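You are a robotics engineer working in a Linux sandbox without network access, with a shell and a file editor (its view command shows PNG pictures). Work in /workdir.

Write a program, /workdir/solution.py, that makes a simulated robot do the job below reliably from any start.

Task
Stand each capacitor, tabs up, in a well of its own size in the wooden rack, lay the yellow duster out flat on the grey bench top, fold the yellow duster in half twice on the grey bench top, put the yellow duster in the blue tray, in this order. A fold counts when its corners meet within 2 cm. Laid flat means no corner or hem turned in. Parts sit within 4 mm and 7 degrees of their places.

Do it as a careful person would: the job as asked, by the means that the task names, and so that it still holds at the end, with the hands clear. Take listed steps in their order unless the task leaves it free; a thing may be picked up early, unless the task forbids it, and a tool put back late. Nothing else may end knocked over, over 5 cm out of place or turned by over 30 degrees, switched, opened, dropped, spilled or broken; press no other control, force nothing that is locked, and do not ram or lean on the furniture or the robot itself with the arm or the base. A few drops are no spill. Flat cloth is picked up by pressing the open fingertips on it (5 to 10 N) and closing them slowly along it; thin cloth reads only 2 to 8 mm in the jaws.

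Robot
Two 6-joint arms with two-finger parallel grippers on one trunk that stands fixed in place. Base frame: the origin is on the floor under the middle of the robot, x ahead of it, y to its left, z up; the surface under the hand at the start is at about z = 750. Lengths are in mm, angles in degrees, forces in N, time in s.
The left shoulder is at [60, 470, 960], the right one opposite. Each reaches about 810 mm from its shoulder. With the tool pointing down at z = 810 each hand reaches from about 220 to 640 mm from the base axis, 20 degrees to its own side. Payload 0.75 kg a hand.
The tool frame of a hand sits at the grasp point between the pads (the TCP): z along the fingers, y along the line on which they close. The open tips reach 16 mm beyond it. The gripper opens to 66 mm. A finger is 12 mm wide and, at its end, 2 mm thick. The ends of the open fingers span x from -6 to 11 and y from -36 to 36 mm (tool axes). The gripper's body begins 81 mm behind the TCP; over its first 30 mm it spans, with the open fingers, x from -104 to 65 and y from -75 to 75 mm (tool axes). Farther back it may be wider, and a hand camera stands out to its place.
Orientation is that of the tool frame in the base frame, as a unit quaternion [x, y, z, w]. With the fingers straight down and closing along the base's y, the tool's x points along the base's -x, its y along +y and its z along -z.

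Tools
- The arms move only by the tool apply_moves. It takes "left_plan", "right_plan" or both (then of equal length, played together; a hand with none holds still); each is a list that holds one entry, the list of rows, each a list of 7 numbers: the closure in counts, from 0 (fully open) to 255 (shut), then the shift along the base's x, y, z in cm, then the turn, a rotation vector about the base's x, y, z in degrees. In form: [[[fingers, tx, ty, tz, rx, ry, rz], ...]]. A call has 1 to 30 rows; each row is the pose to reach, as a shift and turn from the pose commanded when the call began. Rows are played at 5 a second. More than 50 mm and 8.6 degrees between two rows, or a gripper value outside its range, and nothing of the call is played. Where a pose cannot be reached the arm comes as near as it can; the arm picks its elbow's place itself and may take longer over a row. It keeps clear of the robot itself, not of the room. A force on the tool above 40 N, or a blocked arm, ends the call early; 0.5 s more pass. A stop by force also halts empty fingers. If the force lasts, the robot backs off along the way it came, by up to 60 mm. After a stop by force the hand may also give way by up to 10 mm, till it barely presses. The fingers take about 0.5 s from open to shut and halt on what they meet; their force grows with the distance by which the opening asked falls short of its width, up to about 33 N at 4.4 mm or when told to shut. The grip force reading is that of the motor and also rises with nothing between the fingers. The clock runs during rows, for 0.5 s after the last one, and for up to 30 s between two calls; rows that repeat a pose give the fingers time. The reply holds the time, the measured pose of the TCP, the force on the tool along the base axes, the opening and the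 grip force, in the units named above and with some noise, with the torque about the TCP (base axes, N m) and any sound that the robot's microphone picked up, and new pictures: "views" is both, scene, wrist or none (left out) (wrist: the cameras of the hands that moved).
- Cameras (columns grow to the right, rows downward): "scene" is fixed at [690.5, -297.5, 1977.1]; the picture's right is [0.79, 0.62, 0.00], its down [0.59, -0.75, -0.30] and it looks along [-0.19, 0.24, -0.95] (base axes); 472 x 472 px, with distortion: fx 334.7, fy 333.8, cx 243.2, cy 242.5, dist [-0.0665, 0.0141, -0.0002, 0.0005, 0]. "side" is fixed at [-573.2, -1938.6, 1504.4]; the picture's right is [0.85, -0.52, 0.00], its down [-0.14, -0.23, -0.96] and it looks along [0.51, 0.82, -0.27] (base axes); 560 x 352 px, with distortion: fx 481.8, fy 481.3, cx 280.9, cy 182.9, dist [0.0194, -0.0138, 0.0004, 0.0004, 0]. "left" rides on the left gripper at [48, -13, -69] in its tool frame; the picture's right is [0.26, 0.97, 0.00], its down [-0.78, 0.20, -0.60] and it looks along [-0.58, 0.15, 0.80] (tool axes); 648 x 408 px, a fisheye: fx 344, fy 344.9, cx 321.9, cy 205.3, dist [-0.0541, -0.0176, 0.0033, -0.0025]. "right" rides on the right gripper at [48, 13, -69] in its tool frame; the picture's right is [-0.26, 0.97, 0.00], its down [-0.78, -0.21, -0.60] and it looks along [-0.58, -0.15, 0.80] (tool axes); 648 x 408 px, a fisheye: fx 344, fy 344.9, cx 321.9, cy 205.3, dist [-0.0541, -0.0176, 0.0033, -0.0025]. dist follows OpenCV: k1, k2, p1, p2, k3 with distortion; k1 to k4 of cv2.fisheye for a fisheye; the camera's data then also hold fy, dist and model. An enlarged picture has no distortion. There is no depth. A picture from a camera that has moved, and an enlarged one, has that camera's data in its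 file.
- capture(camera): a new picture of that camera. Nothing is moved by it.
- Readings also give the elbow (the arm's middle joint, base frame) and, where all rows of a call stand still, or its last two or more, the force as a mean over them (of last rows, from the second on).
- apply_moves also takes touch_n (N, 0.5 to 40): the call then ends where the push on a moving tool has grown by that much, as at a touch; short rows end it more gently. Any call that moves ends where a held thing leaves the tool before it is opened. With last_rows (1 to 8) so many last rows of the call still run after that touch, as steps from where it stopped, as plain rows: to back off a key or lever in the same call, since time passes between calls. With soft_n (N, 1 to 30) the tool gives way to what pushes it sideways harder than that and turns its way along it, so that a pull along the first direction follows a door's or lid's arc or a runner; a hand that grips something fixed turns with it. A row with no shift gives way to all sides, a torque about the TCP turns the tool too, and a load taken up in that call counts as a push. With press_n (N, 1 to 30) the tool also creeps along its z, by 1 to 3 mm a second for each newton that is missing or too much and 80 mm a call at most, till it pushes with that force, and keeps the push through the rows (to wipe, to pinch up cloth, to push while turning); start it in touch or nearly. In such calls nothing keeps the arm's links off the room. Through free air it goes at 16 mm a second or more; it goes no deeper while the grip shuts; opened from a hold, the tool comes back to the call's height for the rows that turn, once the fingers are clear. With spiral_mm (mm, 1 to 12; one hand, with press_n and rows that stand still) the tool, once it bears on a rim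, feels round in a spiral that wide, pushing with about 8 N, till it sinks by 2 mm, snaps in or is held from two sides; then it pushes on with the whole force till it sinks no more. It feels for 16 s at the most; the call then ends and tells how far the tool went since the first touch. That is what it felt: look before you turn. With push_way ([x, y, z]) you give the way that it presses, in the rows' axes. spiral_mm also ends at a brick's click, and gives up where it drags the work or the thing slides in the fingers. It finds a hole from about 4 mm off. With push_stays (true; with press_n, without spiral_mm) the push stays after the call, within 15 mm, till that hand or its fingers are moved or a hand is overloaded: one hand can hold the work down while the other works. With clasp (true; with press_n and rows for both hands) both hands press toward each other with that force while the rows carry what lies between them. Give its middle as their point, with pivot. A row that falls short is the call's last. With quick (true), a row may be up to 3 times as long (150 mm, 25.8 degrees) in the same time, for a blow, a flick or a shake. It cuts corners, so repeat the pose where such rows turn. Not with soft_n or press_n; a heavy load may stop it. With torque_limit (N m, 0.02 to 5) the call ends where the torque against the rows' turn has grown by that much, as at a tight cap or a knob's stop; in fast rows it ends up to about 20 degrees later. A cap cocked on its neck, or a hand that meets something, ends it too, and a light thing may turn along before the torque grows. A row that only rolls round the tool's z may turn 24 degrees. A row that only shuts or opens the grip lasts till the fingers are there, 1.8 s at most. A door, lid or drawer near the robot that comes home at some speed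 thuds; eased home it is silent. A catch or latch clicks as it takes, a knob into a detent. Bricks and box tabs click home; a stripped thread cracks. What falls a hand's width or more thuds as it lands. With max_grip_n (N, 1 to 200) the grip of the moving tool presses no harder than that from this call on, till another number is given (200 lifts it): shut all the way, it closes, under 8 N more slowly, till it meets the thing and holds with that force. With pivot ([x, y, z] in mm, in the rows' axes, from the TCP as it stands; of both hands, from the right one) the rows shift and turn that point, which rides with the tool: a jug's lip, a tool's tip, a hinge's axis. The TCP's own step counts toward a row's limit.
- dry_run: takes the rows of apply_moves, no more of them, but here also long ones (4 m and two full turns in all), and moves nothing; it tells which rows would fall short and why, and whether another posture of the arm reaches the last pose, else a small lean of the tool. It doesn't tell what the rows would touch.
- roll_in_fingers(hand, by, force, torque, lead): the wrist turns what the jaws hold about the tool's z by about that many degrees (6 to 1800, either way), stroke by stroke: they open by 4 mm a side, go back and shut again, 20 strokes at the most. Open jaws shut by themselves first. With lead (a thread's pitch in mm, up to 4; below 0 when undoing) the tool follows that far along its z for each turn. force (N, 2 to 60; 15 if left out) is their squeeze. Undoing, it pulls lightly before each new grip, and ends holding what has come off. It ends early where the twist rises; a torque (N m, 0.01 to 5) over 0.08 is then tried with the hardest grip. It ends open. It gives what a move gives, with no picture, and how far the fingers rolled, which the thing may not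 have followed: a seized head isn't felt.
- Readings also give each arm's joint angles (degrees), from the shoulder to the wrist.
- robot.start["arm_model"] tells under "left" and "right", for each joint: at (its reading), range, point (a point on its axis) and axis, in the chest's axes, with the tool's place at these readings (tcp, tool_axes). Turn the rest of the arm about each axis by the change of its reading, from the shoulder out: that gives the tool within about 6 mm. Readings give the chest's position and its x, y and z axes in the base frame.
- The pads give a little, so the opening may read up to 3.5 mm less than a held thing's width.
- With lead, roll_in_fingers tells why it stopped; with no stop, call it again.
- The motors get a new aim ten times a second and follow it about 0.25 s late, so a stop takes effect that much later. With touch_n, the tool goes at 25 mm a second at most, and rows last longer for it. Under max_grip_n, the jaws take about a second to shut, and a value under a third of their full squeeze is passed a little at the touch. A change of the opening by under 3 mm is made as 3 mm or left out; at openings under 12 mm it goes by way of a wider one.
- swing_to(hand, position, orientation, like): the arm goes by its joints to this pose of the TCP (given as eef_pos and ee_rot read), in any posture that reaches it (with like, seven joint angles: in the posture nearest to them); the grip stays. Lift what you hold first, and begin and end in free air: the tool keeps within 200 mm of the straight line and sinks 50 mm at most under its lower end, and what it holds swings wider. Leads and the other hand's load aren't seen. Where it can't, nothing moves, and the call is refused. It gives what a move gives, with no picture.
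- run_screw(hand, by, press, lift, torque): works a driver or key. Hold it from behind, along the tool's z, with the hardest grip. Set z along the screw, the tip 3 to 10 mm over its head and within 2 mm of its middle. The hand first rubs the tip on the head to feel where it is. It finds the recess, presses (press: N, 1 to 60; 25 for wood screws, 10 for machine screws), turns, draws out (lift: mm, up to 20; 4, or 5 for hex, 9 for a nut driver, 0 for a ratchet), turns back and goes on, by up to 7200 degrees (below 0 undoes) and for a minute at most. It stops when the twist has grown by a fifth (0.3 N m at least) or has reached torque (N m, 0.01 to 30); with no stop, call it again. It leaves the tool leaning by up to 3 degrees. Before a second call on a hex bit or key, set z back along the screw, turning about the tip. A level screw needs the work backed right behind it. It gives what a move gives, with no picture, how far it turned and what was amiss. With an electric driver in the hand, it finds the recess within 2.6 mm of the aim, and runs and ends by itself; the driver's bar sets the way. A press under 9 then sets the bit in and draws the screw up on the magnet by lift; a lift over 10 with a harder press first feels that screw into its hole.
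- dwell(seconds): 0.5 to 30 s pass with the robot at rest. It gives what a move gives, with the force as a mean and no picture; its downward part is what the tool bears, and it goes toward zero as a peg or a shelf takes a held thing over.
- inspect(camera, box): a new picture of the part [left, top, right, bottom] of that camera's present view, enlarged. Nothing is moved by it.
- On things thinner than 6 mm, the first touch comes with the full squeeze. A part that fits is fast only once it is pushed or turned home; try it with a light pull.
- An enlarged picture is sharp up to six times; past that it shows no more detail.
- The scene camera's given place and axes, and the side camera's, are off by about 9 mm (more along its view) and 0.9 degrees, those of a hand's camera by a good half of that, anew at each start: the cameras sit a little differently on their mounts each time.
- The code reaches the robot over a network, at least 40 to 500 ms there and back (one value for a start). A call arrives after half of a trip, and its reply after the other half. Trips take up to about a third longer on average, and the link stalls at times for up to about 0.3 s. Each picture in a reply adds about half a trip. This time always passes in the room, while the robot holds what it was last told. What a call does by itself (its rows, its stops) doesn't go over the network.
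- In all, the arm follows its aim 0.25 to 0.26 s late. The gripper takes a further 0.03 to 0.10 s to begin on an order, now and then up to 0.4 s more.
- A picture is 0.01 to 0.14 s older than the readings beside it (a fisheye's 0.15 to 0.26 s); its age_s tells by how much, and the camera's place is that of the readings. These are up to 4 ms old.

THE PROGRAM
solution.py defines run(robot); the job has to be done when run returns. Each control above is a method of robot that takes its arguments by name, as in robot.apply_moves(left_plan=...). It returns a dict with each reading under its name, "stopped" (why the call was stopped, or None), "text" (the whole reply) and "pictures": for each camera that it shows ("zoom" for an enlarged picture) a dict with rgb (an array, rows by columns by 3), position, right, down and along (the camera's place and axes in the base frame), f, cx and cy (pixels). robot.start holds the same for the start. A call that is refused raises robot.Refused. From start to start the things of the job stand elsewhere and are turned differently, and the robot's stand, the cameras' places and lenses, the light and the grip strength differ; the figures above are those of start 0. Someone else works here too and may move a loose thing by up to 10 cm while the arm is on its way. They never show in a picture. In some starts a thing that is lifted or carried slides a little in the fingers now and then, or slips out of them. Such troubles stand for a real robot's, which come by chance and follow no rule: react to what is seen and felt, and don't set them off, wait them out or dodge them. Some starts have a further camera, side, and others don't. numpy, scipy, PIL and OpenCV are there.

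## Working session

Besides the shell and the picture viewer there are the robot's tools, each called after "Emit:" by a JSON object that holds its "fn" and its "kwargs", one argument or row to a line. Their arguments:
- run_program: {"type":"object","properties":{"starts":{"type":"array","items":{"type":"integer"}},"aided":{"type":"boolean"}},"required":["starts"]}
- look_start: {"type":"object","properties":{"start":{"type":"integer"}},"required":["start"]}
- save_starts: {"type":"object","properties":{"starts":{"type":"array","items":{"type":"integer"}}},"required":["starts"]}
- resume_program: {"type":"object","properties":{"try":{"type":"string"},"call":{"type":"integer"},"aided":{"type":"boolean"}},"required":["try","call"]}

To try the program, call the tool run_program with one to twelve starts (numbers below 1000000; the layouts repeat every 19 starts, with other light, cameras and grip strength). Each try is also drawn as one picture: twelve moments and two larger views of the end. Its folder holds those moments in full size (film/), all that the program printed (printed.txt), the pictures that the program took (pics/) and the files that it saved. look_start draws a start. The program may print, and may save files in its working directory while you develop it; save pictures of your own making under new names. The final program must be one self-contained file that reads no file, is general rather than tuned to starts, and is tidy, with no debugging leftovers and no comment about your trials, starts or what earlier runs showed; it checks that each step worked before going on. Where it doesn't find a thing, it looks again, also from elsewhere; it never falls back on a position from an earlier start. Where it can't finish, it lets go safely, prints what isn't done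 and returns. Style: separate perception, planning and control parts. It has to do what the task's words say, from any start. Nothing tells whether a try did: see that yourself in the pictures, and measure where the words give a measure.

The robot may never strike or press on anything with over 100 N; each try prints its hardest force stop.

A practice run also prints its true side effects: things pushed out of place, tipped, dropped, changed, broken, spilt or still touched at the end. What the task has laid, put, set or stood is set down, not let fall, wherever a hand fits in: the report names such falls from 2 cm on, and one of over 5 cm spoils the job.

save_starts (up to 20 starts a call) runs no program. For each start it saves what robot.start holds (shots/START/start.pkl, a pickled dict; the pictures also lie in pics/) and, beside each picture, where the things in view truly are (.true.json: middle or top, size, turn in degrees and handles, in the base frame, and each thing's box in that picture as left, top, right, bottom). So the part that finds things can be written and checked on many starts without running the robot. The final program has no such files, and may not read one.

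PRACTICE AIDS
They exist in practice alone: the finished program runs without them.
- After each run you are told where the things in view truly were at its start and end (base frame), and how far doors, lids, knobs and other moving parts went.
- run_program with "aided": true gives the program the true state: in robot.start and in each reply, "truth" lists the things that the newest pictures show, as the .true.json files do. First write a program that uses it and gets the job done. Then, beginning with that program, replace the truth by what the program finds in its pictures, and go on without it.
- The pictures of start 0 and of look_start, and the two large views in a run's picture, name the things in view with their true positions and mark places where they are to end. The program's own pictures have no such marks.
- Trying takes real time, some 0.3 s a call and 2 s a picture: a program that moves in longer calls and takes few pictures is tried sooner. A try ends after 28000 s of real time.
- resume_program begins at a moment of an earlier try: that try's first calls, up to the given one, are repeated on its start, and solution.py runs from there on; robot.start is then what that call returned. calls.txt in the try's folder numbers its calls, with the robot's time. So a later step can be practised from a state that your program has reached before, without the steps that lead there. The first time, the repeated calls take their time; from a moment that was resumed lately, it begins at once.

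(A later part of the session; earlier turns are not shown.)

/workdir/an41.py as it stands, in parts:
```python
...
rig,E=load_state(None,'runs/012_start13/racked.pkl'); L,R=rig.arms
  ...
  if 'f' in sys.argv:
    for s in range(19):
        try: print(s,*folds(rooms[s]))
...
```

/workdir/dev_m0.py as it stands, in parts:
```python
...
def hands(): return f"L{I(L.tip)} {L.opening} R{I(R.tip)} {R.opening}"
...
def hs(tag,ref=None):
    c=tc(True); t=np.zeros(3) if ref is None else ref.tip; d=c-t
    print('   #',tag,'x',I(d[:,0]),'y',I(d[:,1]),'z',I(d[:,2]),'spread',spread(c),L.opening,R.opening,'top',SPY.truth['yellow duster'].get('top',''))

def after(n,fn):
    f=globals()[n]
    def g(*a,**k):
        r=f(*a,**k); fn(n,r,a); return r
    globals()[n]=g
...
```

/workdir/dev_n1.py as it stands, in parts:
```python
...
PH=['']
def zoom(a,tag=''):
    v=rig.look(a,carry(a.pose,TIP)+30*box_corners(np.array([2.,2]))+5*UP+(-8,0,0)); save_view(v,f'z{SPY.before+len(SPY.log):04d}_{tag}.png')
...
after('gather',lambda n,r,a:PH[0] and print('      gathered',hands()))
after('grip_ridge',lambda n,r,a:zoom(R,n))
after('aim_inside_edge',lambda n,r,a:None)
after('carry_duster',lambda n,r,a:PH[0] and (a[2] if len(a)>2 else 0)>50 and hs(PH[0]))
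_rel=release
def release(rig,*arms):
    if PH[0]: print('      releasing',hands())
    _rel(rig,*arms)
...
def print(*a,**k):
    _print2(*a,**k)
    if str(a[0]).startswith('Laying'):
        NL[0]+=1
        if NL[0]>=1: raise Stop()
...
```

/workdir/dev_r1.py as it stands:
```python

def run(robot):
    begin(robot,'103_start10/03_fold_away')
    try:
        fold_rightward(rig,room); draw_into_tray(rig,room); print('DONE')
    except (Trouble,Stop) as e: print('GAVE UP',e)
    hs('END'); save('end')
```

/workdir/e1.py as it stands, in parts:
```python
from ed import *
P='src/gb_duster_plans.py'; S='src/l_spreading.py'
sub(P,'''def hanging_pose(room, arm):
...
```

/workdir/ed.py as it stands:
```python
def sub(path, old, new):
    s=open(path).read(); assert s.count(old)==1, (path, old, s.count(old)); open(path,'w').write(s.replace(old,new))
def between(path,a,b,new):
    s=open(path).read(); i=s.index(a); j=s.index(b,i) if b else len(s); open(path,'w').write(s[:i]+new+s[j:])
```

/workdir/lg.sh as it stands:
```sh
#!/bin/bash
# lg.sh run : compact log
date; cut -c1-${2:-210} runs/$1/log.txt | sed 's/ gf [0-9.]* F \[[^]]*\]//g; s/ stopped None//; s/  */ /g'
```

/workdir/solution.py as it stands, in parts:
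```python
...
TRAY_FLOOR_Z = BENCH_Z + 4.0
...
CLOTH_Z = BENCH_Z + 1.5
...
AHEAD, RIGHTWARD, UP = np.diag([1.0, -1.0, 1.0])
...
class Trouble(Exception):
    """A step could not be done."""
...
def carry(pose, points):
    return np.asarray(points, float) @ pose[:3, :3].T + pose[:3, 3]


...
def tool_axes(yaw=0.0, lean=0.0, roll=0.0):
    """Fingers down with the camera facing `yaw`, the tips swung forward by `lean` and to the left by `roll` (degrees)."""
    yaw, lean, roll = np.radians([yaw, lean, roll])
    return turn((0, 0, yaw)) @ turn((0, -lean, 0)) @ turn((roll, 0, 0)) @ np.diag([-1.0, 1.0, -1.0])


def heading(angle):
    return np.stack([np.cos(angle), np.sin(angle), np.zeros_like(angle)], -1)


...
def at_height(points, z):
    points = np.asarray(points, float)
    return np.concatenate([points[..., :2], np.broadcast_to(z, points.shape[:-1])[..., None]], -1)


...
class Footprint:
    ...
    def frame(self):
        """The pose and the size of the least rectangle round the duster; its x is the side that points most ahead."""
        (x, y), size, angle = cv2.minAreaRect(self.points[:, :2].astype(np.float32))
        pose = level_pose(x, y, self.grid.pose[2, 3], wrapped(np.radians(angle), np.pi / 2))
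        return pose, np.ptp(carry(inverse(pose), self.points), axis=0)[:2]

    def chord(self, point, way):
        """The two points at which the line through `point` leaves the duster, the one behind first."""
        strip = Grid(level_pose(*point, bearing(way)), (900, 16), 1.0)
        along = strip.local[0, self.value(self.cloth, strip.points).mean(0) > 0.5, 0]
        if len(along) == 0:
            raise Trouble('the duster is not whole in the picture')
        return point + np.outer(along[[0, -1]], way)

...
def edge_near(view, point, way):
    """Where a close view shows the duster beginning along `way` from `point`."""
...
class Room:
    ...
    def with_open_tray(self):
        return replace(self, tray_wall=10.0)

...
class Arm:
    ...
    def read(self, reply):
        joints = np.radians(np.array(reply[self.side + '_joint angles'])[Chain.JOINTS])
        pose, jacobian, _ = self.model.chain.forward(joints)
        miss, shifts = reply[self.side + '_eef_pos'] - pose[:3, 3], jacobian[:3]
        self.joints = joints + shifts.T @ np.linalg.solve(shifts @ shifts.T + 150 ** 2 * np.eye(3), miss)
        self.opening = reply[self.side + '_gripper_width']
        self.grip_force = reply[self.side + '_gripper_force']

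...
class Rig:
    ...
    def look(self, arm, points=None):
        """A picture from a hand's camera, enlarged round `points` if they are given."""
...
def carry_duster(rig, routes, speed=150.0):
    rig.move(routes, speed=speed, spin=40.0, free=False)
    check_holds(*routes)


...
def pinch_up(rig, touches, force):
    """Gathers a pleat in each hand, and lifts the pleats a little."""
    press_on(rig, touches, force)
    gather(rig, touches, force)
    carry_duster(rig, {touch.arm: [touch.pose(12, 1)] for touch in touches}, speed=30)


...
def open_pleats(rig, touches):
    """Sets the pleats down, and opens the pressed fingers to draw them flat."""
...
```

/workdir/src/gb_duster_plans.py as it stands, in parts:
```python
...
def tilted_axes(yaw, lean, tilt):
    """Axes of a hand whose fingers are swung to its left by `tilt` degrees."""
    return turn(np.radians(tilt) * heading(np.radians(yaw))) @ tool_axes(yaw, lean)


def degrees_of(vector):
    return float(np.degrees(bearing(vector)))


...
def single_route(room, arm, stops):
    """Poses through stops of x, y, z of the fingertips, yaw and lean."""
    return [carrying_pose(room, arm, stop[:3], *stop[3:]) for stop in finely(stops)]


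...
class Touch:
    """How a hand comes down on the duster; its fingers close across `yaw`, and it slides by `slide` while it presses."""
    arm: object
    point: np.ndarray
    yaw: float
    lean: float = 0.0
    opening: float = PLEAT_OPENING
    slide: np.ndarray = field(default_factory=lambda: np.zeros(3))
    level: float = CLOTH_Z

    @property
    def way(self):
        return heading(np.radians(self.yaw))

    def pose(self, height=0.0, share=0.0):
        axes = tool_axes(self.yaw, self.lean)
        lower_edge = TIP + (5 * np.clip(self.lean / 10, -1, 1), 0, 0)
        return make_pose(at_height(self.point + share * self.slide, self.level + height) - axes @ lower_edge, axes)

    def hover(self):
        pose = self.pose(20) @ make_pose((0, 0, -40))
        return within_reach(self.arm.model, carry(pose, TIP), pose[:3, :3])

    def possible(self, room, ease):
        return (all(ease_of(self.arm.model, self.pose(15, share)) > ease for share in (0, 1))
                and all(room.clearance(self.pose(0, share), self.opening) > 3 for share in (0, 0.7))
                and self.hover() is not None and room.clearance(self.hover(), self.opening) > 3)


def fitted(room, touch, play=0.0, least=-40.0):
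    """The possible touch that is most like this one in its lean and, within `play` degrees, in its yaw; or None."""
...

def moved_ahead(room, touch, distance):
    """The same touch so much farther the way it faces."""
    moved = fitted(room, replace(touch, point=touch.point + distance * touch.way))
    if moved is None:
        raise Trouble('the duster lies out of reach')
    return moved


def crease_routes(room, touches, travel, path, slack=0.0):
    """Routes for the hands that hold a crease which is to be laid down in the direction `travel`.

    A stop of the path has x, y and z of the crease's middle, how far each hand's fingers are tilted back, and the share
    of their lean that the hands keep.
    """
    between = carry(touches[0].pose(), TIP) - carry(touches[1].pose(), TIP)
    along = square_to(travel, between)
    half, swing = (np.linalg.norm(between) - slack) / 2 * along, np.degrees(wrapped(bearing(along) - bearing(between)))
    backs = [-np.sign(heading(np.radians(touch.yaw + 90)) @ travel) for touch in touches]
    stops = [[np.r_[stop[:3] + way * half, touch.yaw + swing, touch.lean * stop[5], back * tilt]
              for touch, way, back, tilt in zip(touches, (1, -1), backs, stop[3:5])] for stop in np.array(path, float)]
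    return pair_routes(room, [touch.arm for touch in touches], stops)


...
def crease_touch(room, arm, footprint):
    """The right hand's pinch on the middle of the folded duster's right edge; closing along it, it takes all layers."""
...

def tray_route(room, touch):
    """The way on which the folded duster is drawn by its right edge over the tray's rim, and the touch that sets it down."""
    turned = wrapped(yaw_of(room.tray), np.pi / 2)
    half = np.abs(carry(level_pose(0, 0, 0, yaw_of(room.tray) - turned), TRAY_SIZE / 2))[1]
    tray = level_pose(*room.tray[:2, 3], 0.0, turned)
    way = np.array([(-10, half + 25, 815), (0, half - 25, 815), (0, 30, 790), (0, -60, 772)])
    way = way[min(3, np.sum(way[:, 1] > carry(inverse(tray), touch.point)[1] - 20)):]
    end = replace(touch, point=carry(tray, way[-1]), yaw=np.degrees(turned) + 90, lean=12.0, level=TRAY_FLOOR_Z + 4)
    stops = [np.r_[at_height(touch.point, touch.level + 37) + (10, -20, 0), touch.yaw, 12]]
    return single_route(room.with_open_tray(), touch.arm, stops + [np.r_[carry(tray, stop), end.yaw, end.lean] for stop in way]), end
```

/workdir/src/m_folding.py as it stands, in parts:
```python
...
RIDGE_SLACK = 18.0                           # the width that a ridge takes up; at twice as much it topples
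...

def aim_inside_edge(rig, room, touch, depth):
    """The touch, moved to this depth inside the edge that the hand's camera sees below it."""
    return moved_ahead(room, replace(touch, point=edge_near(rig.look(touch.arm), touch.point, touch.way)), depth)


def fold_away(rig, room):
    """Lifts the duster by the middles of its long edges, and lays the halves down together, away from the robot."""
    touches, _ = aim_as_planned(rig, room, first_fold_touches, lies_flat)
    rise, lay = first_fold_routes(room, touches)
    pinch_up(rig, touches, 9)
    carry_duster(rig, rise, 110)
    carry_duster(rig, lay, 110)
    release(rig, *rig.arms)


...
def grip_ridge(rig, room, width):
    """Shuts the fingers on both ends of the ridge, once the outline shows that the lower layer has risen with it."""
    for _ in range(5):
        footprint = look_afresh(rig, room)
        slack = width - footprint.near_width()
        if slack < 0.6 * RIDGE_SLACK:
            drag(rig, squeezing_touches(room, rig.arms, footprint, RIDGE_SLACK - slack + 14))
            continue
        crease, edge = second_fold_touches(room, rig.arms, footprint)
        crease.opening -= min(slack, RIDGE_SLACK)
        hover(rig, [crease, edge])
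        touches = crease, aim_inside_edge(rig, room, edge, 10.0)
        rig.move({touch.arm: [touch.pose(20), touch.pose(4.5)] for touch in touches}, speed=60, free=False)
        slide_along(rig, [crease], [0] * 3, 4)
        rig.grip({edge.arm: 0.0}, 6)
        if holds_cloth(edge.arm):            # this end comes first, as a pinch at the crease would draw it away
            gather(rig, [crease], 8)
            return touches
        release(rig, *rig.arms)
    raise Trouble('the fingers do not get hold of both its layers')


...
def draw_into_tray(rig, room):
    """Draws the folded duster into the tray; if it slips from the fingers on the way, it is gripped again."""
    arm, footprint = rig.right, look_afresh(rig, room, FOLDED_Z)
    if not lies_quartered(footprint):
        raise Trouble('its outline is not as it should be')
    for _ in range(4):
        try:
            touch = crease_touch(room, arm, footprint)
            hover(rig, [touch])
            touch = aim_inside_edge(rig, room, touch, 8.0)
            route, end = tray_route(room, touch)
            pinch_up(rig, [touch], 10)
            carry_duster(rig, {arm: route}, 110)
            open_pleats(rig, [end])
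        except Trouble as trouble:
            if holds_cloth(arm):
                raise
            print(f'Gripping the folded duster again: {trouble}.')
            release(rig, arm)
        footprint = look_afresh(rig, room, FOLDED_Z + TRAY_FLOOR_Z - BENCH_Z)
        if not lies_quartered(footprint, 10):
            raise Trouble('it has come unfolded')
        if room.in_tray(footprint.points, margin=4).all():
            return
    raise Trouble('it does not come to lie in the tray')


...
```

```bash
cd /workdir && for s in 042 046 047 059 096; do echo == $s; cut -c1-220 runs/${s}_start13/log.txt | sed 's/  */ /g' | tail -22; done; cat dev_m10.py; for r in runs/0[7-9]* runs/10[0-2]*; do grep -q "draw_into_tray" $r/solution.py 2>/dev/null && grep -l -E "crease_touch" $r/log.txt; done
```

```text
== 042
[[ 477. 139. 781.]
 [ 471. 167. 792.]
 [ 471. 173. 773.]
 [ 472. 152. 773.]]
 down t 664.8 stopped None l op 3.5 gf 33.5 F [7.3, -7.9, 2.7] tip [452.9 -14.7 762.8] r op 3.5 gf 33.3 F [-0.7, -5.9, 1.1] tip [295.8 -11.5 765.6]
down call 407 t 664.8 corners [[486, 80, 755], [476, 81, 757], [477, 109, 757], [478, 104, 754]] open 0.24 top 784.0 L [453. -15. 763.] 3.5 R [296. -11. 766.] 3.5
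folded call 411 t 678.5 corners [[486, 81, 754], [476, 83, 756], [477, 110, 756], [477, 105, 753]] open 0.27 top 782.0 L [ 259. 499. 1023.] 14.3 R [ 277. -440. 1004.] 14.3
STATE folded2 call 411 t 678.5 real 58
 pressed t 686.3 stopped None l op 14.3 gf 0.0 F [1.9, -0.1, -2.3] tip [ 258.9 498.9 1023.8] r op 59.4 gf 0.0 F [4.8, 7.1, 16.9] tip [382. -31.7 751.7]
 closed t 688.4 stopped None l op 14.3 gf 0.0 F [1.5, -1.0, -1.4] tip [ 258.8 499.2 1023.9] r op 8.4 gf 25.1 F [1.6, 4.4, 17.1] tip [384.7 -34.1 752.2]
 eased 2 t 689.9 stopped None l op 14.3 gf 0.1 F [1.0, -0.4, -1.1] tip [ 258.8 499.2 1023.9] r op 8.1 gf 23.6 F [0.5, 0.7, 11.9] tip [384.9 -33.7 752.3]
 eased -1 t 691.2 stopped None l op 14.3 gf 0.0 F [2.3, -0.1, -1.1] tip [ 258.9 499.2 1024. ] r op 4.1 gf 10.6 F [-2.1, -2.5, -7.0] tip [386.1 -30.5 755.7]
 lifted t 693.0 stopped None l op 14.3 gf 0.0 F [1.7, -0.4, -0.5] tip [ 258.8 499.2 1024. ] r op 4.1 gf 10.7 F [-8.8, -9.7, -0.5] tip [381.3 -31.4 764.9]
pinched call 420 t 693.0 corners [[490, 56, 755], [476, 54, 757], [486, 86, 757], [486, 81, 753]] open 0.23 top 803.0 L [ 259. 499. 1024.] 14.3 R [381. -31. 765.] 4.1
mid call 422 t 696.4 corners [[517, -65, 751], [510, -77, 753], [512, -35, 756], [512, -41, 752]] open 0.15 top 857.0 L [ 259. 499. 1024.] 14.3 R [ 451. -141. 831.] 4.1
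in call 424 t 700.1 corners [[500, -195, 756], [525, -229, 757], [495, -174, 762], [493, -175, 759]] open 0.19 top 799.0 L [ 259. 499. 1024.] 14.3 R [ 450. -332. 764.] 4.1
end call 427 t 705.8 corners [[500, -195, 756], [525, -229, 757], [495, -174, 762], [493, -175, 759]] open 0.2 top 796.0 L [ 259. 499. 1024.] 14.3 R [ 280. -441. 1004.] 30.0
== 046
 pressed t 678.4 stopped None l op 29.4 gf 0.2 F [0.3, 1.2, -2.2] tip [ 260.1 500.3 1024.8] r op 40.2 gf 0.1 F [10.7, 15.9, 19.1] tip [ 381.5 0.8 753.3]
 closed t 684.1 stopped None l op 29.4 gf 0.1 F [0.2, 1.3, -0.9] tip [ 260.3 500.3 1025.2] r op 4.9 gf 4.9 F [-3.7, -5.5, 18.9] tip [381.2 -1.9 752.6]
 eased 2 t 685.6 stopped None l op 29.4 gf 0.1 F [0.7, 0.9, -2.4] tip [ 260.3 500.2 1025.3] r op 4.6 gf 4.5 F [-1.1, -3.0, 13.6] tip [381.4 -1.7 752.7]
 eased -1 t 686.9 stopped None l op 29.4 gf 0.1 F [1.3, 0.1, -1.5] tip [ 260.2 500.2 1025.3] r op 1.9 gf 33.4 F [-3.9, -6.5, -5.8] tip [ 384.2 1.4 755.9]
 lifted t 688.6 stopped None l op 29.4 gf 0.1 F [-0.3, 0.9, -0.2] tip [ 260.2 500.2 1025.4] r op 1.9 gf 32.5 F [-7.3, -11.2, -1.8] tip [382.4 -3.6 760.7]
pinched call 421 t 688.6 corners [[486, 86, 754], [476, 84, 759], [481, 107, 761], [482, 102, 756]] open 0.25 top 791.0 L [ 260. 500. 1025.] 29.4 R [382. -4. 761.] 1.9
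 spread 24
mid call 423 t 692.1 corners [[503, -4, 754], [491, -55, 755], [492, 14, 761], [494, 9, 757]] open 0.27 top 829.0 L [ 260. 500. 1025.] 29.4 R [ 450. -161. 812.] 1.9
 spread 69
in call 425 t 695.5 corners [[523, -152, 759], [505, -211, 759], [512, -143, 775], [513, -143, 772]] open 0.29 top 786.0 L [ 260. 500. 1026.] 29.4 R [ 449. -325. 768.] 1.9
 spread 70
end call 428 t 701.2 corners [[523, -152, 759], [505, -211, 759], [512, -143, 774], [513, -143, 772]] open 0.3 top 785.0 L [ 260. 500. 1026.] 29.4 R [ 279. -440. 1002.] 20.0
 spread 70
== 047
 pressed t 678.3 stopped None l op 29.4 gf 0.1 F [0.3, 1.0, -2.3] tip [ 260.1 500.3 1024.8] r op 30.2 gf 0.1 F [7.9, 11.5, 17.1] tip [381.9 -14.2 752.8]
 closed t 679.4 stopped None l op 29.4 gf 0.0 F [0.2, 1.8, -2.7] tip [ 260.1 500.3 1024.9] r op 4.1 gf 32.7 F [5.7, 8.1, 16.9] tip [381.9 -14.5 752.6]
 eased 2 t 681.0 stopped None l op 29.4 gf 0.1 F [-0.4, 0.1, -1.8] tip [ 260.2 500.3 1025. ] r op 4.1 gf 33.1 F [8.7, 12.5, 12.7] tip [382. -14.5 752.7]
 eased -1 t 682.2 stopped None l op 29.4 gf 0.1 F [1.0, 0.6, -2.1] tip [ 260.1 500.3 1025.1] r op 3.8 gf 33.0 F [-0.9, -1.0, -5.9] tip [383. -14.2 754.5]
 lifted t 684.1 stopped None l op 29.4 gf 0.1 F [-0.2, 0.0, -1.6] tip [ 260.1 500.3 1025.2] r op 3.8 gf 32.7 F [6.6, 10.7, -1.1] tip [384.4 -15.8 763.3]
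pinched call 421 t 684.1 corners [[476, 92, 754], [462, 94, 758], [468, 114, 760], [470, 107, 755]] open 0.24 top 800.0 L [ 260. 500. 1025.] 29.4 R [384. -16. 763.] 3.8
 spread 24
mid call 423 t 687.5 corners [[545, -73, 753], [530, -74, 758], [537, -53, 758], [539, -59, 754]] open 0.2 top 844.0 L [ 260. 500. 1025.] 29.4 R [ 450. -161. 814.] 3.8
 spread 22
in call 425 t 690.8 corners [[548, -208, 758], [532, -218, 761], [541, -197, 768], [543, -200, 762]] open 0.23 top 796.0 L [ 260. 500. 1025.] 29.4 R [ 450. -325. 768.] 3.8
 spread 24
end call 428 t 696.6 corners [[548, -207, 758], [533, -217, 761], [540, -196, 767], [543, -199, 762]] open 0.26 top 781.0 L [ 260. 500. 1026.] 29.4 R [ 280. -440. 1004.] 19.7
 spread 23
== 059
start [[482, 93, 754], [473, 121, 755], [475, 120, 751], [466, 114, 751]] spread 29 30.0 30.5 None
apex -25.0 [276. -30. 754.5] [ 480. 124. 754.5]
 taken t 756.6 stopped None l op 30.0 gf 0.0 F [-1.9, -0.6, -1.9] tip [ 259.1 499.8 1023.6] r op 4.3 gf 32.6 F [9.8, 13.0, -1.1] tip [408.7 -12.7 767.8]
taken [[482, 93, 753], [469, 115, 755], [472, 117, 751], [465, 113, 751]] spread 26 30.0 4.3 None
hang [[476, 49, 815], [454, 75, 812], [464, 64, 810], [464, 61, 807]] spread 34 30.0 4.3 None
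len 138.0
in tray [[543, -204, 771], [520, -176, 765], [530, -180, 764], [530, -194, 762]] spread 37 30.0 4.3 None
30 [[551, -134, 781], [502, -67, 751], [546, -133, 777], [547, -137, 780]] spread 88 30.0 4.3 None
75 [[551, -109, 753], [512, -74, 751], [550, -105, 751], [548, -111, 751]] spread 52 30.0 4.3 None
laid [[553, -35, 752], [523, 2, 751], [552, -32, 751], [550, -37, 751]] spread 48 30.0 4.3 None
laid call 463 t 774.4 corners [[553, -35, 752], [523, 2, 751], [552, -32, 751], [550, -37, 751]] open 0.21 top 796.0 L [ 260. 500. 1024.] 30.0 R [ 471. 71. 767.] 4.3
hang [[530, -77, 793], [503, -42, 797], [528, -45, 789], [523, -61, 785]] spread 44 30.0 3.8 None
30 [[542, -130, 772], [514, -122, 771], [535, -121, 767], [530, -121, 764]] spread 29 30.0 3.8 None
tray [[559, -216, 756], [535, -212, 762], [557, -204, 761], [550, -203, 759]] spread 25 30.0 4.1 None
tray call 471 t 786.7 corners [[559, -216, 756], [535, -212, 762], [557, -205, 761], [550, -203, 759]] open 0.24 top 789.0 L [ 259. 500. 1024.] 30.0 R [ 469. -319. 771.] 4.1
== 096
 # carry_duster x [278, 279, 271, 275] y [122, 114, 112, 94] z [751, 753, 754, 751] spread 28 2.7 2.4 top 
STATE 01_fold_rightward call 452 t 757.2 real 104
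 # FOLD2 x [279, 279, 272, 275] y [123, 115, 115, 95] z [751, 753, 756, 751] spread 28 29.7 30.5 top 
 follow_furniture call 455 t 762.2 ([451, -256], [624, 362])
 look_at_duster call 456 t 762.2 area 30.3 frame [205, 156] [468, -22]/0.76/2 [281, -30]/0.34/2 truth [[279, 123, 751], [279, 115, 753], [272, 115, 756], [275, 95, 751]] spread 28
 lies_quartered call 456 t 762.2 True
 crease_touches call 456 t 762.2 right [372, -15] yaw 1 lean 5
 drift [ 4. 1. 0.] cost 0.018
 aim call 458 t 766.9 (True, ['right [376, -14] yaw 1 lean 5'])
 press 9 L[257, 499, 1022] 29.7 R[378, -16, 753] 32.9 None
 press 9 L[257, 499, 1022] 29.7 R[379, -19, 752] 15.1 stopped in row 4 (right hand): the held thing left the tool; the commanded pose is now the measured one
 press 9 L[257, 499, 1022] 29.7 R[380, -20, 752] 2.4 None
 press 2 L[257, 499, 1022] 29.7 R[380, -18, 752] 2.2 None
 press -1 L[257, 499, 1022] 29.7 R[381, -12, 755] 2.2 None
 gather L[257, 499, 1022] 29.7 R[381, -12, 755] 2.2 moved [[-13, 246], [-11, 209], [-12, -55], [-28, -71]]
 # carry_duster x [270, 272, 268, 269] y [118, 112, 106, 91] z [751, 753, 755, 751] spread 27 29.7 1.9 top 
 pinch_up call 469 t 783.2 L[257, 499, 1022] 29.7 R[378, -13, 763] 1.9
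 # carry_duster x [366, 370, 358, 363] y [-177, -177, -199, -197] z [755, 761, 761, 755] spread 25 29.7 1.9 top 
 follow_furniture call 475 t 794.5 ([451, -256], [624, 362])
 look_at_duster call 476 t 794.5 area 31.3 frame [200, 168] [542, -347]/0.86/1 [356, -338]/0.54/1 truth [[366, -176, 755], [370, -177, 761], [358, -199, 761], [363, -197, 755]] spread 25
 lies_quartered call 476 t 794.5 True
 # END x [366, 370, 358, 363] y [-176, -177, -199, -197] z [755, 761, 761, 755] spread 25 29.7 30.0 top 
def zoom(a,tag=''):
    v=rig.look(a,carry(a.pose,TIP)+30*box_corners(np.array([2.,2]))+5*UP+(-8,0,0)); save_view(v,f'z{SPY.before+len(SPY.log):04d}_{tag}.png')
C0=[None]
def moved(tag):
    c=C0[0]; print('  ',tag,hands(),'moved',I((tc(True)-c)[:,:2]))
_press=Rig.press
def press(s,*a):
    r=_press(s,*a); print('      press',a[1],hands(),r['stopped']); return r
Rig.press=press
after('carry_duster',lambda n,r,a:hs(n))
after('press_on',lambda n,r,a:a[1][0].arm is R and zoom(R,n)); after('pinch_up',lambda n,r,a:(zoom(R,n),moved(n)))
def run(robot):
    begin(robot,'098_start13/folded2'); gauge()
    try:
        C0[0]=tc(True); hs('START'); draw_into_tray(rig,room); hs('END')
    except Trouble as t: print('TROUBLE',t)
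runs/088_start13/log.txt
runs/096_start13/log.txt
runs/101_start13/log.txt
runs/102_start13/log.txt
```

```bash
cd /workdir && for s in 088 099 100 101 102; do echo == $s; cut -c1-230 runs/${s}_start13/log.txt | sed 's/  */ /g' | grep -A40 -E "START|lies_quartered" | tail -24; grep -A8 "^def crease_touch" runs/${s}_start13/solution.py | cut -c1-200; done
```

```text
== 088
def crease_touches(room, arms, footprint):
    """The right hand's grip round the middle of the folded duster's right edge."""
    pose, _ = footprint.frame()
    point = footprint.chord(pose[:3, 3], pose[:3, 1])[0] + 11 * pose[:3, 1]
    touch = fitted(room, Touch(arms[1], point, degrees_of(pose[:3, 0]), 5.0, 30.0))
    if touch is None:
        raise Trouble('the folded duster is out of reach')
    return [touch]

== 099
def crease_touches(room, arms, footprint):
    """The right hand's pinch on the middle of the folded duster's right edge; closing along it, it takes all layers."""
    pose, _ = footprint.frame()
    point = footprint.chord(pose[:3, 3], pose[:3, 1])[0] + 10 * pose[:3, 1]
    touch = fitted(room, Touch(arms[1], point, degrees_of(pose[:3, 1]), 12.0, 54.0))
    if touch is None:
        raise Trouble('the folded duster is out of reach')
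    return [touch]

== 100
def crease_touches(room, arms, footprint):
    """The right hand's pinch on the middle of the folded duster's right edge; closing along it, it takes all layers."""
    pose, _ = footprint.frame()
    point = footprint.chord(pose[:3, 3], pose[:3, 1])[0] + 10 * pose[:3, 1]
    touch = fitted(room, Touch(arms[1], point, degrees_of(pose[:3, 1]), 12.0, 54.0))
    if touch is None:
        raise Trouble('the folded duster is out of reach')
    return [touch]

== 101
 look_at_duster call 476 t 776.8 area 28.1 frame [199, 151] [304, -29]/0.75/3 [491, 125]/0.75/2 [496, -20]/0.71/7 truth [[307, 120, 751], [294, 107, 753], [303, 117, 753], [304, 99, 751]] spread 21
 lies_quartered call 476 t 776.8 True
 crease_touches call 476 t 776.8 right [401, -14] yaw 93 lean 12
 drift None cost 0.055
 aim call 478 t 782.5 (False, ['right [401, -14] yaw 93 lean 12'])
 follow_furniture call 480 t 787.5 ([451, -256], [624, 362])
 look_at_duster call 481 t 787.5 area 28.1 frame [199, 151] [491, 125]/0.75/2 [304, -29]/0.74/3 [497, -20]/0.70/7 truth [[307, 120, 751], [294, 107, 753], [303, 117, 753], [304, 99, 751]] spread 21
 lies_quartered call 481 t 787.5 True
 crease_touches call 481 t 787.5 right [401, -15] yaw 93 lean 12
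 drift None cost 0.058
 aim call 483 t 792.9 (False, ['right [401, -15] yaw 93 lean 12'])
 follow_furniture call 485 t 797.9 ([451, -256], [624, 362])
 look_at_duster call 486 t 797.9 area 28.1 frame [199, 151] [304, -29]/0.75/3 [491, 125]/0.75/2 [497, -20]/0.70/7 truth [[307, 120, 751], [294, 107, 753], [303, 117, 753], [304, 99, 751]] spread 21
 lies_quartered call 486 t 797.9 True
 crease_touches call 486 t 797.9 right [401, -14] yaw 93 lean 12
 drift None cost 0.056
 aim call 488 t 803.3 (False, ['right [401, -14] yaw 93 lean 12'])
 follow_furniture call 490 t 808.4 ([451, -256], [624, 362])
 look_at_duster call 491 t 808.4 area 28.1 frame [199, 151] [304, -30]/0.77/4 [491, 125]/0.74/2 [496, -20]/0.71/7 truth [[307, 120, 751], [294, 107, 753], [303, 117, 753], [304, 99, 751]] spread 21
 lies_quartered call 491 t 808.4 True
 crease_touches call 491 t 808.4 right [401, -14] yaw 93 lean 12
 drift None cost 0.056
 aim call 493 t 813.8 (False, ['right [401, -14] yaw 93 lean 12'])
TROUBLE the hands do not see the duster where it should be
def crease_touches(room, arms, footprint):
    """The right hand's pinch on the middle of the folded duster's right edge; closing along it, it takes all layers."""
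    pose, _ = footprint.frame()
    point = footprint.chord(pose[:3, 3], pose[:3, 1])[0] + 10 * pose[:3, 1]
    touch = fitted(room, Touch(arms[1], point, degrees_of(pose[:3, 1]), 12.0, 54.0))
    if touch is None:
        raise Trouble('the folded duster is out of reach')
    return [touch]

== 102
 # START x [307, 294, 303, 304] y [120, 107, 117, 99] z [751, 753, 753, 751] spread 21 30.0 30.5 top 
 follow_furniture call 475 t 776.8 ([451, -256], [624, 362])
 look_at_duster call 476 t 776.8 area 28.1 frame [199, 151] [304, -30]/0.76/4 [491, 125]/0.74/2 [497, -20]/0.70/7 truth [[307, 120, 751], [294, 107, 753], [303, 117, 753], [304, 99, 751]] spread 21
 lies_quartered call 476 t 776.8 True
 crease_touch call 476 t 776.8 right [402, -24] yaw 93 lean 12
 aim_inside_edge call 478 t 782.2 ('right [402, -24] yaw 93 lean 12', 'right [401, -18] yaw 93 lean 12')
 press 10 L[256, 499, 1023] 30.0 R[398, -15, 754] 53.5 None
 press 10 L[255, 499, 1023] 30.0 R[396, -15, 753] 6.5 None
 press 2 L[255, 499, 1023] 30.0 R[398, -14, 754] 3.5 None
 press -1 L[255, 499, 1023] 30.0 R[400, -11, 758] 3.5 None
 # carry_duster x [311, 300, 309, 308] y [107, 97, 98, 85] z [751, 753, 756, 751] spread 22 30.0 3.5 top 
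 pinch_up call 486 t 798.6 L[255, 499, 1023] 30.0 R[399, -13, 764] 3.5
 pinch_up L[255, 499, 1023] 30.0 R[399, -13, 764] 3.5 moved [[4, -13], [6, -10], [6, -19], [4, -14]]
 # carry_duster x [385, 371, 384, 382] y [-195, -201, -202, -216] z [755, 759, 762, 755] spread 21 30.0 3.5 top 
 follow_furniture call 494 t 816.6 ([451, -256], [624, 362])
 look_at_duster call 495 t 816.6 area 26.8 frame [191, 156] [375, -347]/0.69/6 [531, -361]/0.62/5 [561, -209]/0.50/0 truth [[385, -196, 755], [370, -201, 759], [383, -200, 761], [382, -217, 755]] spread 21
 lies_quartered call 495 t 816.6 True
 # END x [385, 370, 383, 382] y [-196, -201, -200, -217] z [755, 759, 761, 755] spread 21 30.0 30.5 top 
def crease_touch(room, arm, footprint):
    """The right hand's pinch on the middle of the folded duster's right edge; closing along it, it takes all layers."""
    pose, _ = footprint.frame()
    point = footprint.chord(pose[:3, 3], pose[:3, 1])[0]
    touch = fitted(room, Touch(arm, point, degrees_of(pose[:3, 1]), 12.0, 54.0))
    if touch is None:
        raise Trouble('the folded duster is out of reach')
    return touch
```

```bash
cd /workdir
python3 - <<'E'
from ed import *
f='src/gb_duster_plans.py'
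sub(f,"""    level: float = CLOTH_Z

    @property
    def way(self):
        return heading(np.radians(self.yaw))

    def pose(self, height=0.0, share=0.0):
        axes = tool_axes(self.yaw, self.lean)""","""    level: float = CLOTH_Z
    tilt: float = 0.0

    @property
    def way(self):
        return heading(np.radians(self.yaw))

    @property
    def left(self):
        return np.cross(UP, self.way)

    def pose(self, height=0.0, share=0.0):
        axes = tilted_axes(self.yaw, self.lean, self.tilt)""")
between(f,'def moved_ahead','def crease_routes','''def moved_to(room, touch, point):
    moved = fitted(room, replace(touch, point=point))
    if moved is None:
        raise Trouble('the duster lies out of reach')
    return moved


''')
between(f,'def crease_touch','def tray_route','''def crease_touch(room, arm, footprint):
    """A grip astride the middle of the folded duster's right edge, tilted so that the outer finger slides on the bench."""
    pose, _ = footprint.frame()
    point = footprint.chord(pose[:3, 3], pose[:3, 1])[0]
    return moved_to(room, Touch(arm, point, degrees_of(pose[:3, 0]), 5.0, 28.0, tilt=12.0), point)


''')
sub(f,"""    end = replace(touch, point=carry(tray, way[-1]), yaw=np.degrees(turned) + 90, lean=12.0, level=TRAY_FLOOR_Z + 4)
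    stops = [np.r_[at_height(touch.point, touch.level + 37) + (10, -20, 0), touch.yaw, 12]]
    return single_route(room.with_open_tray(), touch.arm, stops + [np.r_[carry(tray, stop), end.yaw, end.lean] for stop in way]), end""",
"""    stops = [np.r_[at_height(touch.point, touch.level + 37) + (10, -20, 0), touch.yaw, touch.lean, 20]]
    return single_route(room.with_open_tray(), touch.arm, stops + [np.r_[carry(tray, stop), np.degrees(turned), 5, 25] for stop in way])""")
sub(f,"(0, 30, 790), (0, -60, 772)])","(0, 30, 790), (0, -60, 766)])")
sub(f,"over the tray's rim, and the touch that sets it down.","over the tray's rim.")
sub(f,"stops of x, y, z of the fingertips, yaw and lean.","stops of x, y, z of the fingertips, yaw, lean and perhaps tilt.")
f='src/m_folding.py'
between(f,'def aim_inside_edge','def fold_away','''def aim_inside_edge(rig, room, touch, inward, depth):
    """The touch, moved to this depth inside the edge that the hand's camera sees below it."""
    return moved_to(room, touch, edge_near(rig.look(touch.arm), touch.point, inward) + depth * inward)


''')
sub(f,"aim_inside_edge(rig, room, edge, 10.0)","aim_inside_edge(rig, room, edge, edge.way, 10.0)")
sub(f,"""        crease.opening -= min(slack, RIDGE_SLACK)
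""","""        crease = moved_to(room, replace(crease, opening=42.0), crease.point + 7 * crease.left)
""")
sub(f,"""            touch = aim_inside_edge(rig, room, touch, 8.0)
            route, end = tray_route(room, touch)
            pinch_up(rig, [touch], 10)
            carry_duster(rig, {arm: route}, 110)
            open_pleats(rig, [end])
""","""            touch = aim_inside_edge(rig, room, touch, touch.left, touch.opening / 2 - 4)
            route = tray_route(room, touch)
            pinch_up(rig, [touch], 4)
            carry_duster(rig, {arm: route}, 110)
            release(rig, arm)
""")
s=open('dev_n1.py').read()
s=s.replace("after('grip_ridge',lambda n,r,a:zoom(R,n))","""after('grip_ridge',lambda n,r,a:zoom(R,n))
after('press_on',lambda n,r,a:PH[0]=='draw_into_tray' and (print('      pressed',hands()),zoom(R,n)))
after('pinch_up',lambda n,r,a:PH[0]=='draw_into_tray' and (zoom(R,n),hs(n)))""")
open('dev_n1.py','w').write(s)
E
grep -n "moved_ahead" src/*.py; python3 build.py dev_m0.py dev_n1.py dev_r1.py; python3 undef.py solution.py; sed -i 's/for s in range(19):/for s in (range(19) if "all" in sys.argv else (1,10,14)):/' an41.py; python3 an41.py f | cut -c 1-20,200-
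```

```text
undefined {}
unused ['run', 'P', '_hc', '_U']
unused methods [('_P', 'reducer_override')]
long lines 11 lines 3242
1 [('l', array([ 4682), ('l', array([ 332.,  152.]), -90, 15), ('r', array([332., -92.]), 90, 15), (7, 'f2', 'right', array([305.,  -0., 768.]))] (12, 'tray', 'right', array([ 450., -312.,  773.])) (13, 'f1') (19, 'f2', 'right') 135
10 [('l', array([ 44), ('l', array([ 332.,  152.]), -90, 15), ('r', array([332., -92.]), 90, 15), (3, 'f2', 'right', array([305.,  -0., 768.]))] (12, 'tray', 'right', array([ 400., -312.,  773.])) (21, 'f2') (19, 'f2', 'right') 135
14 [('l', array([ 46, 22), ('l', array([ 332.,  147.]), -90, 15), ('r', array([332., -97.]), 90, 15), (6, 'f2', 'right', array([304.,  -7., 774.]))] (12, 'tray', 'right', array([ 450., -312.,  773.])) (16, 'f2') (20, 'f2', 'right') 135
```

Emit:
{"fn": "resume_program", "kwargs": {
  "try": "103_start10",
  "call": 360,
  "aided": true
}}

```text
start 10: the program ran to its end; ended at 649 s after 11 calls; force stops 0; side effects: none; picture: runs/114_start10/film.png
truly, at the start (base frame, mm): wooden capacitor rack middle [543.0, 396.0, 764.0], turned -104.0 degrees; blue capacitor middle [366.0, 269.0, 782.0], turned -74.0 degrees; blue capacitor middle [428.0, 604.0, 782.0], turned -96.0 degrees; white capacitor middle [337.0, 369.0, 785.0], turned -73.0 degrees; white capacitor middle [274.0, 465.0, 785.0], turned -102.0 degrees; silver capacitor middle [297.0, 543.0, 789.0], turned -63.0 degrees; silver capacitor middle [408.0, 390.0, 789.0], turned -90.0 degrees; black capacitor middle [343.0, 469.0, 793.0], turned -111.0 degrees; black capacitor middle [289.0, 273.0, 793.0], turned -110.0 degrees; yellow duster middle [381.0, 66.0, 768.0], its own corners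 [[467.0, 90.0, 751.0], [519.0, 37.0, 763.0], [248.0, 75.0, 752.0], [349.0, 164.0, 751.0]], 26% lying open; grey bench top top [550.0, 115.0, 750.0], turned 90.0 degrees; duster tray top [400.0, -250.0, 754.0], turned -90.0 degrees; blue tray middle [400.0, -250.0, 765.0], turned -90.0 degrees
truly, at the end (base frame, mm): wooden capacitor rack middle [544.0, 397.0, 764.0], turned -104.0 degrees; blue capacitor middle [600.0, 474.0, 790.0], turned -54.0 degrees; blue capacitor middle [544.0, 488.0, 790.0], turned 35.0 degrees; white capacitor middle [588.0, 421.0, 793.0], turned -73.0 degrees; white capacitor middle [531.0, 435.0, 793.0], turned -103.0 degrees; silver capacitor middle [516.0, 379.0, 797.0], turned -84.0 degrees; silver capacitor middle [573.0, 365.0, 797.0], turned -90.0 degrees; black capacitor middle [557.0, 305.0, 801.0], turned -121.0 degrees; black capacitor middle [501.0, 319.0, 801.0], turned -100.0 degrees; yellow duster middle [386.0, 33.0, 752.0], its own corners [[296.0, 175.0, 751.0], [295.0, -106.0, 751.0], [293.0, -109.0, 759.0], [291.0, 169.0, 751.0]], 49% lying open; grey bench top top [550.0, 115.0, 750.0], turned 90.0 degrees; duster tray top [400.0, -250.0, 754.0], turned -90.0 degrees; blue tray middle [400.0, -250.0, 765.0], turned -90.0 degrees; leaflet middle [773.0, 352.0, 883.0], turned -90.0 degrees
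```

```bash
cd /workdir && ./lg.sh 114_start10 260 | tail -n +8; ls runs/114_start10 runs/114_start10/pics | grep -v json | tr '\n' ' '
```

```text
 aim call 366 t 639.9 (True, ['left [477, 33] yaw -0 lean 12', 'right [304, 34] yaw -0 lean 22'])
 raise_ridge TROUBLE stopped in row 4 (left hand): the held thing left the tool; the commanded pose is now the measured one call 370 t 649.0
GAVE UP stopped in row 4 (left hand): the held thing left the tool; the commanded pose is now the measured one
 # END x [294, 294, 292, 289] y [177, -104, -107, 171] z [751, 751, 759, 751] spread 284 37.4 32.9 top 
STATE end call 371 t 649.0 real 25
runs/114_start10: calls.txt end.pkl film film.png log.txt pics printed.txt solution.py  runs/114_start10/pics: 411_scene.png 412_zoom.png 414_left.png 415_right.png 420_scene.png 
```

```bash
cd /workdir && grep -n -i "left the tool\|stopped\|except Trouble" src/*.py; cat src/k_racking.py
```

```text
src/h_control.py:174:        arm.command, arm.guessed = None if reply['stopped'] else command, False
src/h_control.py:182:                except Trouble:                   # too near to the other hand: a guess has to do till they are apart
src/h_control.py:197:                arm.command = None if reply['stopped'] else rows[part[-1]][i]
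src/h_control.py:198:            if reply['stopped']:
src/h_control.py:214:        if reply['stopped']:
src/h_control.py:215:            raise Trouble(reply['stopped'])
src/j_survey.py:114:        except Trouble as trouble:
src/k_racking.py:156:    except Trouble:
src/k_racking.py:198:        except Trouble as trouble:
src/l_spreading.py:97:        if not slide_along(rig, touches, ramp(-rows[:, 0], -touches[0].opening, -18), force, rows)['stopped']:
src/l_spreading.py:308:        except Trouble as trouble:
src/m_folding.py:97:        except Trouble as trouble:
src/m_folding.py:118:        except Trouble as trouble:
src/z_run.py:12:    except Trouble as trouble:
src/z_run.py:25:    except Trouble as trouble:


# ======================================================================================================
# The job: the capacitors
# ======================================================================================================

TRAVEL_Z = 875.0                             # an empty hand at this height passes over everything that stands


def travel(rig, room, arm, pose):
    """Takes an empty hand to a pose, over the things on the bench."""
    rig.go(arm, *route_over(room, arm.pose, pose, hand_points(FULL_OPENING), floor=TRAVEL_Z))


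def track_rack(room, view, hidden):
    """Corrects the rack's pose from a picture; tells whether that shows it about where it was."""
    sighting = fit_rack(view, room.rack, level=True, hidden=hidden | hidden_by_capacitors(room.capacitors, view))
    if sighting is None or not sighting.sure:
        return False
    change = pose_change(inverse(room.rack) @ sighting.pose)[[0, 1, 5]]
    x, y, yaw = np.linalg.solve(sighting.information + np.diag([4.0, 4.0, 20.0]), sighting.information @ change)
    room.place_rack(room.rack @ level_pose(x, y, 0, np.radians(yaw)))
    return True


def scene_tiles(rig, room):
    """Enlarged pictures of the bench's left half from the scene camera, with their masks."""
    front = room.bench[0, 3] - BENCH_SIZE[0] / 2
    views = [rig.overview(circle(185, 16)[0] + (front + ahead, room.wall - back, BENCH_Z + 40))
             for ahead, back in itertools.product((110, 350), (150, 390))]
    return [(view, hidden_by_arms(rig, view)) for view in views]


def scout(rig, room, turn_number):
    """Looks for the rack and all capacitors anew; each turn looks from somewhat other places."""
    arm, pictures = rig.left, []
    arm.closure = 0.0
    for pose in scouting_poses(room, arm.model, 35 * min(turn_number, 1) * heading(2.4 * turn_number)):
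        travel(rig, room, arm, pose)
        pictures.append(hand_view(rig, arm))
    travel(rig, room, arm, resting_pose('left'))
    follow_furniture(rig, room, rig.overview())
    room.capacitors = list_capacitors(room, pictures + scene_tiles(rig, room))


def sight_standing(rig, arm, capacitor):
    """Looks at a capacitor from just above it; gives its foot, or None if it isn't there."""
    view, hidden = hand_view(rig, arm)
    found = CapacitorSearch([(view, hidden)]).standing(make_pose(capacitor.foot), (110, 110), (capacitor.kind,), step=1.0)
    near = [each for score, each in found if score > 0.3 and flat_distance(each.foot, capacitor.foot) < 8]
    return fit_standing(view, near[0], hidden) if near else None


def holds(arm, kind):
    return -4.5 < arm.opening - 2 * kind.radius < 2.5 and arm.grip_force > 8


def take_capacitor(rig, room, capacitor, lean, yaw):
    """Grips an upright capacitor; gives the hold."""
    arm, kind = rig.left, capacitor.kind
    held = upright_hold(kind, lean)
    arm.closure = closure_for(2 * kind.radius + GRIP_ROOM)
    travel(rig, room, arm, lifted(hand_for(held, capacitor.foot, yaw), 48))
    foot = sight_standing(rig, arm, capacitor)
    if foot is None:
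        raise Trouble(f'the {kind.name} capacitor is not where it was')
    capacitor.pose = make_pose(foot)
    grip = hand_for(held, foot, yaw)
    rig.go(arm, lifted(grip, 30), grip, speed=80)
    rig.settle(arm, grip, tolerance=2.0, tries=2)
    rig.grip({arm: 0.0}, rows=4)
    if not holds(arm, kind):
        raise Trouble(f'the fingers missed the {kind.name} capacitor')
    arm.friction.expect_new_load()
    view, hidden = hand_view(rig, arm)
    held = shifted(held, (inverse(arm.pose) @ make_pose(foot) - held)[:3, 3] * (1, 0, 1))
    return Hold(kind, held, view.placed(arm.model.seat), hidden)


def carry_capacitor(rig, room, capacitor, hold, foot, yaw):
    """Carries a capacitor till its foot is there, and looks; tells if it has stayed fast, and if the rack is in its place."""
    arm = rig.left
    points = np.vstack([hand_points(arm.opening), Capacitor(hold.kind, hold.pose).hull(4)])
    rig.go(arm, *route_over(room, arm.pose, hand_for(hold.pose, foot, yaw), points, (capacitor,)), speed=120)
    view, hidden = hand_view(rig, arm)
    if not holds(arm, hold.kind):
        raise Trouble(f'the {hold.kind.name} capacitor has slipped out')
    slide = hold.update(view.placed(arm.model.seat))
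    capacitor.pose = arm.pose @ hold.pose
    return slide < 2, track_rack(room, view, hidden)


def let_go(rig, capacitor):
    arm = rig.left
    rig.grip({arm: 2 * capacitor.kind.radius + RELEASE_ROOM}, rows=2)
    arm.friction.expect_new_load()
    rig.go(arm, lifted(arm.pose, 50), speed=100, free=False)


def stand_in_well(rig, room, capacitor, hold, well):
    """Lowers a held capacitor into a well; if it meets the rim, it is lifted and aimed anew."""
    arm, misses, rack_sought = rig.left, 0, False
    for _ in range(12):
        _, yaw = best_yaw(room, arm.model, capacitor, hold.pose, room.well_floor(well), RELEASE_ROOM)
        if yaw is None:
            raise Trouble(f'there is no way into the {hold.kind.name} well')

        def over_rim(height):
            aside = (misses > 1) * 1.5 * heading(2.4 * misses)
            return hand_for(hold.pose, room.well_floor(well) + aside + (WELL_DEPTH + height) * UP, yaw)

        fast, rack_seen = carry_capacitor(rig, room, capacitor, hold, room.well_floor(well) + (WELL_DEPTH + 20) * UP, yaw)
        if not rack_seen and not rack_sought:
            carry_capacitor(rig, room, capacitor, hold, np.array([300.0, room.wall - 200, TRAVEL_Z]), yaw)
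            rack_from_above(rig, room)
            rack_sought = True
        elif fast:
            rig.go(arm, over_rim(4), speed=50)
            rig.settle(arm, over_rim(4), tolerance=1.3, tries=3)
            rig.go(arm, over_rim(-7), speed=20, free=False)
            if (arm.pose @ hold.pose)[2, 3] < RACK_TOP_Z - 3.5:
                rig.go(arm, over_rim(-WELL_DEPTH - 1.5), speed=30, free=False)
                if (arm.pose @ hold.pose)[2, 3] < RACK_TOP_Z - WELL_DEPTH + 5:
                    capacitor.well, capacitor.pose = well, make_pose(room.well_floor(well))
                    return let_go(rig, capacitor)
            rig.go(arm, over_rim(20), speed=50, free=False)
            misses, rack_sought = misses + 1, False
    raise Trouble(f'the {hold.kind.name} capacitor does not go into its well')


def set_capacitor_down(rig, room, capacitor, hold):
    """Stands a held capacitor on the nearest free part of the bench."""
    arm = rig.left
    for foot in free_spots(room, capacitor, arm.position):
        _, yaw = best_yaw(room, arm.model, capacitor, hold.pose, foot, RELEASE_ROOM)
        if yaw is not None:
            carry_capacitor(rig, room, capacitor, hold, foot + 20 * UP, yaw)
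            rig.go(arm, hand_for(hold.pose, foot + 6 * UP, yaw), speed=50)
            rig.go(arm, hand_for(hold.pose, foot - 1.5 * UP, yaw), speed=20, free=False)
            capacitor.pose = make_pose(foot)
            return let_go(rig, capacitor)


def back_off(rig, arm):
    """Takes an empty hand straight up, clear of the things on the bench."""
    rig.grip({arm: min(FULL_OPENING, arm.opening + RELEASE_ROOM)})
    rig.go(arm, lifted(arm.pose, max(0.0, TRAVEL_Z - arm.position[2])), speed=80, free=False)


def move_capacitor(rig, room, capacitor, well, lean, yaw):
    """Takes one capacitor to its well; if that fails, the hand ends empty and clear, and the trouble is passed on."""
    arm, hold = rig.left, None
    try:
        hold = take_capacitor(rig, room, capacitor, lean, yaw)
        stand_in_well(rig, room, capacitor, hold, well)
    except Trouble:
        if hold is not None and holds(arm, hold.kind):
            set_capacitor_down(rig, room, capacitor, hold)
        back_off(rig, arm)
        raise


def shift_capacitor(rig, room, capacitor, grip, route):
    """Takes a capacitor that has fallen over, or stands awkwardly, to a free spot on the bench."""
    arm = rig.left

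    def swing(pose):
        rig.go(arm, *(swing_route(room, arm.model, arm.pose, pose) or route_over(room, arm.pose, pose, hand_points(arm.opening))), spin=50)

    arm.closure = closure_for(2 * capacitor.kind.radius + GRIP_ROOM)
    swing(resting_pose('left'))
    swing(lifted(grip, 50))
    try:
        rig.go(arm, grip, speed=60, free=False)
        rig.grip({arm: 0.0}, rows=4)
        if not holds(arm, capacitor.kind):
            raise Trouble(f'the fingers missed the {capacitor.kind.name} capacitor')
        rig.go(arm, *route[:-1], lifted(route[-1], 15), speed=120, spin=45, free=False)
        rig.go(arm, route[-1], speed=25, free=False)
        let_go(rig, capacitor)
    finally:
        back_off(rig, arm)
        swing(resting_pose('left'))


def rack_capacitors(rig, room, views):
    """Stands all capacitors in their wells, and sees that they are there."""
    arm = rig.left
    pictures = [(view, hidden_by_fingers(view, view.pose @ inverse(arm.model.seat), FULL_OPENING)) for view in views]
    room.capacitors = list_capacitors(room, pictures + scene_tiles(rig, room))
    for turn_number in range(14):
        try:
            if len(room.capacitors) == len(WELLS) or turn_number % 2:     # one that isn't seen might be knocked over
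                while (transfer := next_transfer(room, arm.model)) is not None:
                    move_capacitor(rig, room, *transfer)
                if (shift := next_shift(room, arm.model)) is not None:
                    shift_capacitor(rig, room, *shift)
        except Trouble as trouble:
            print(f'Looking again: {trouble}.')
        scout(rig, room, turn_number)
        if room.all_seated():
            return
    raise Trouble('not all capacitors are in their wells')
```

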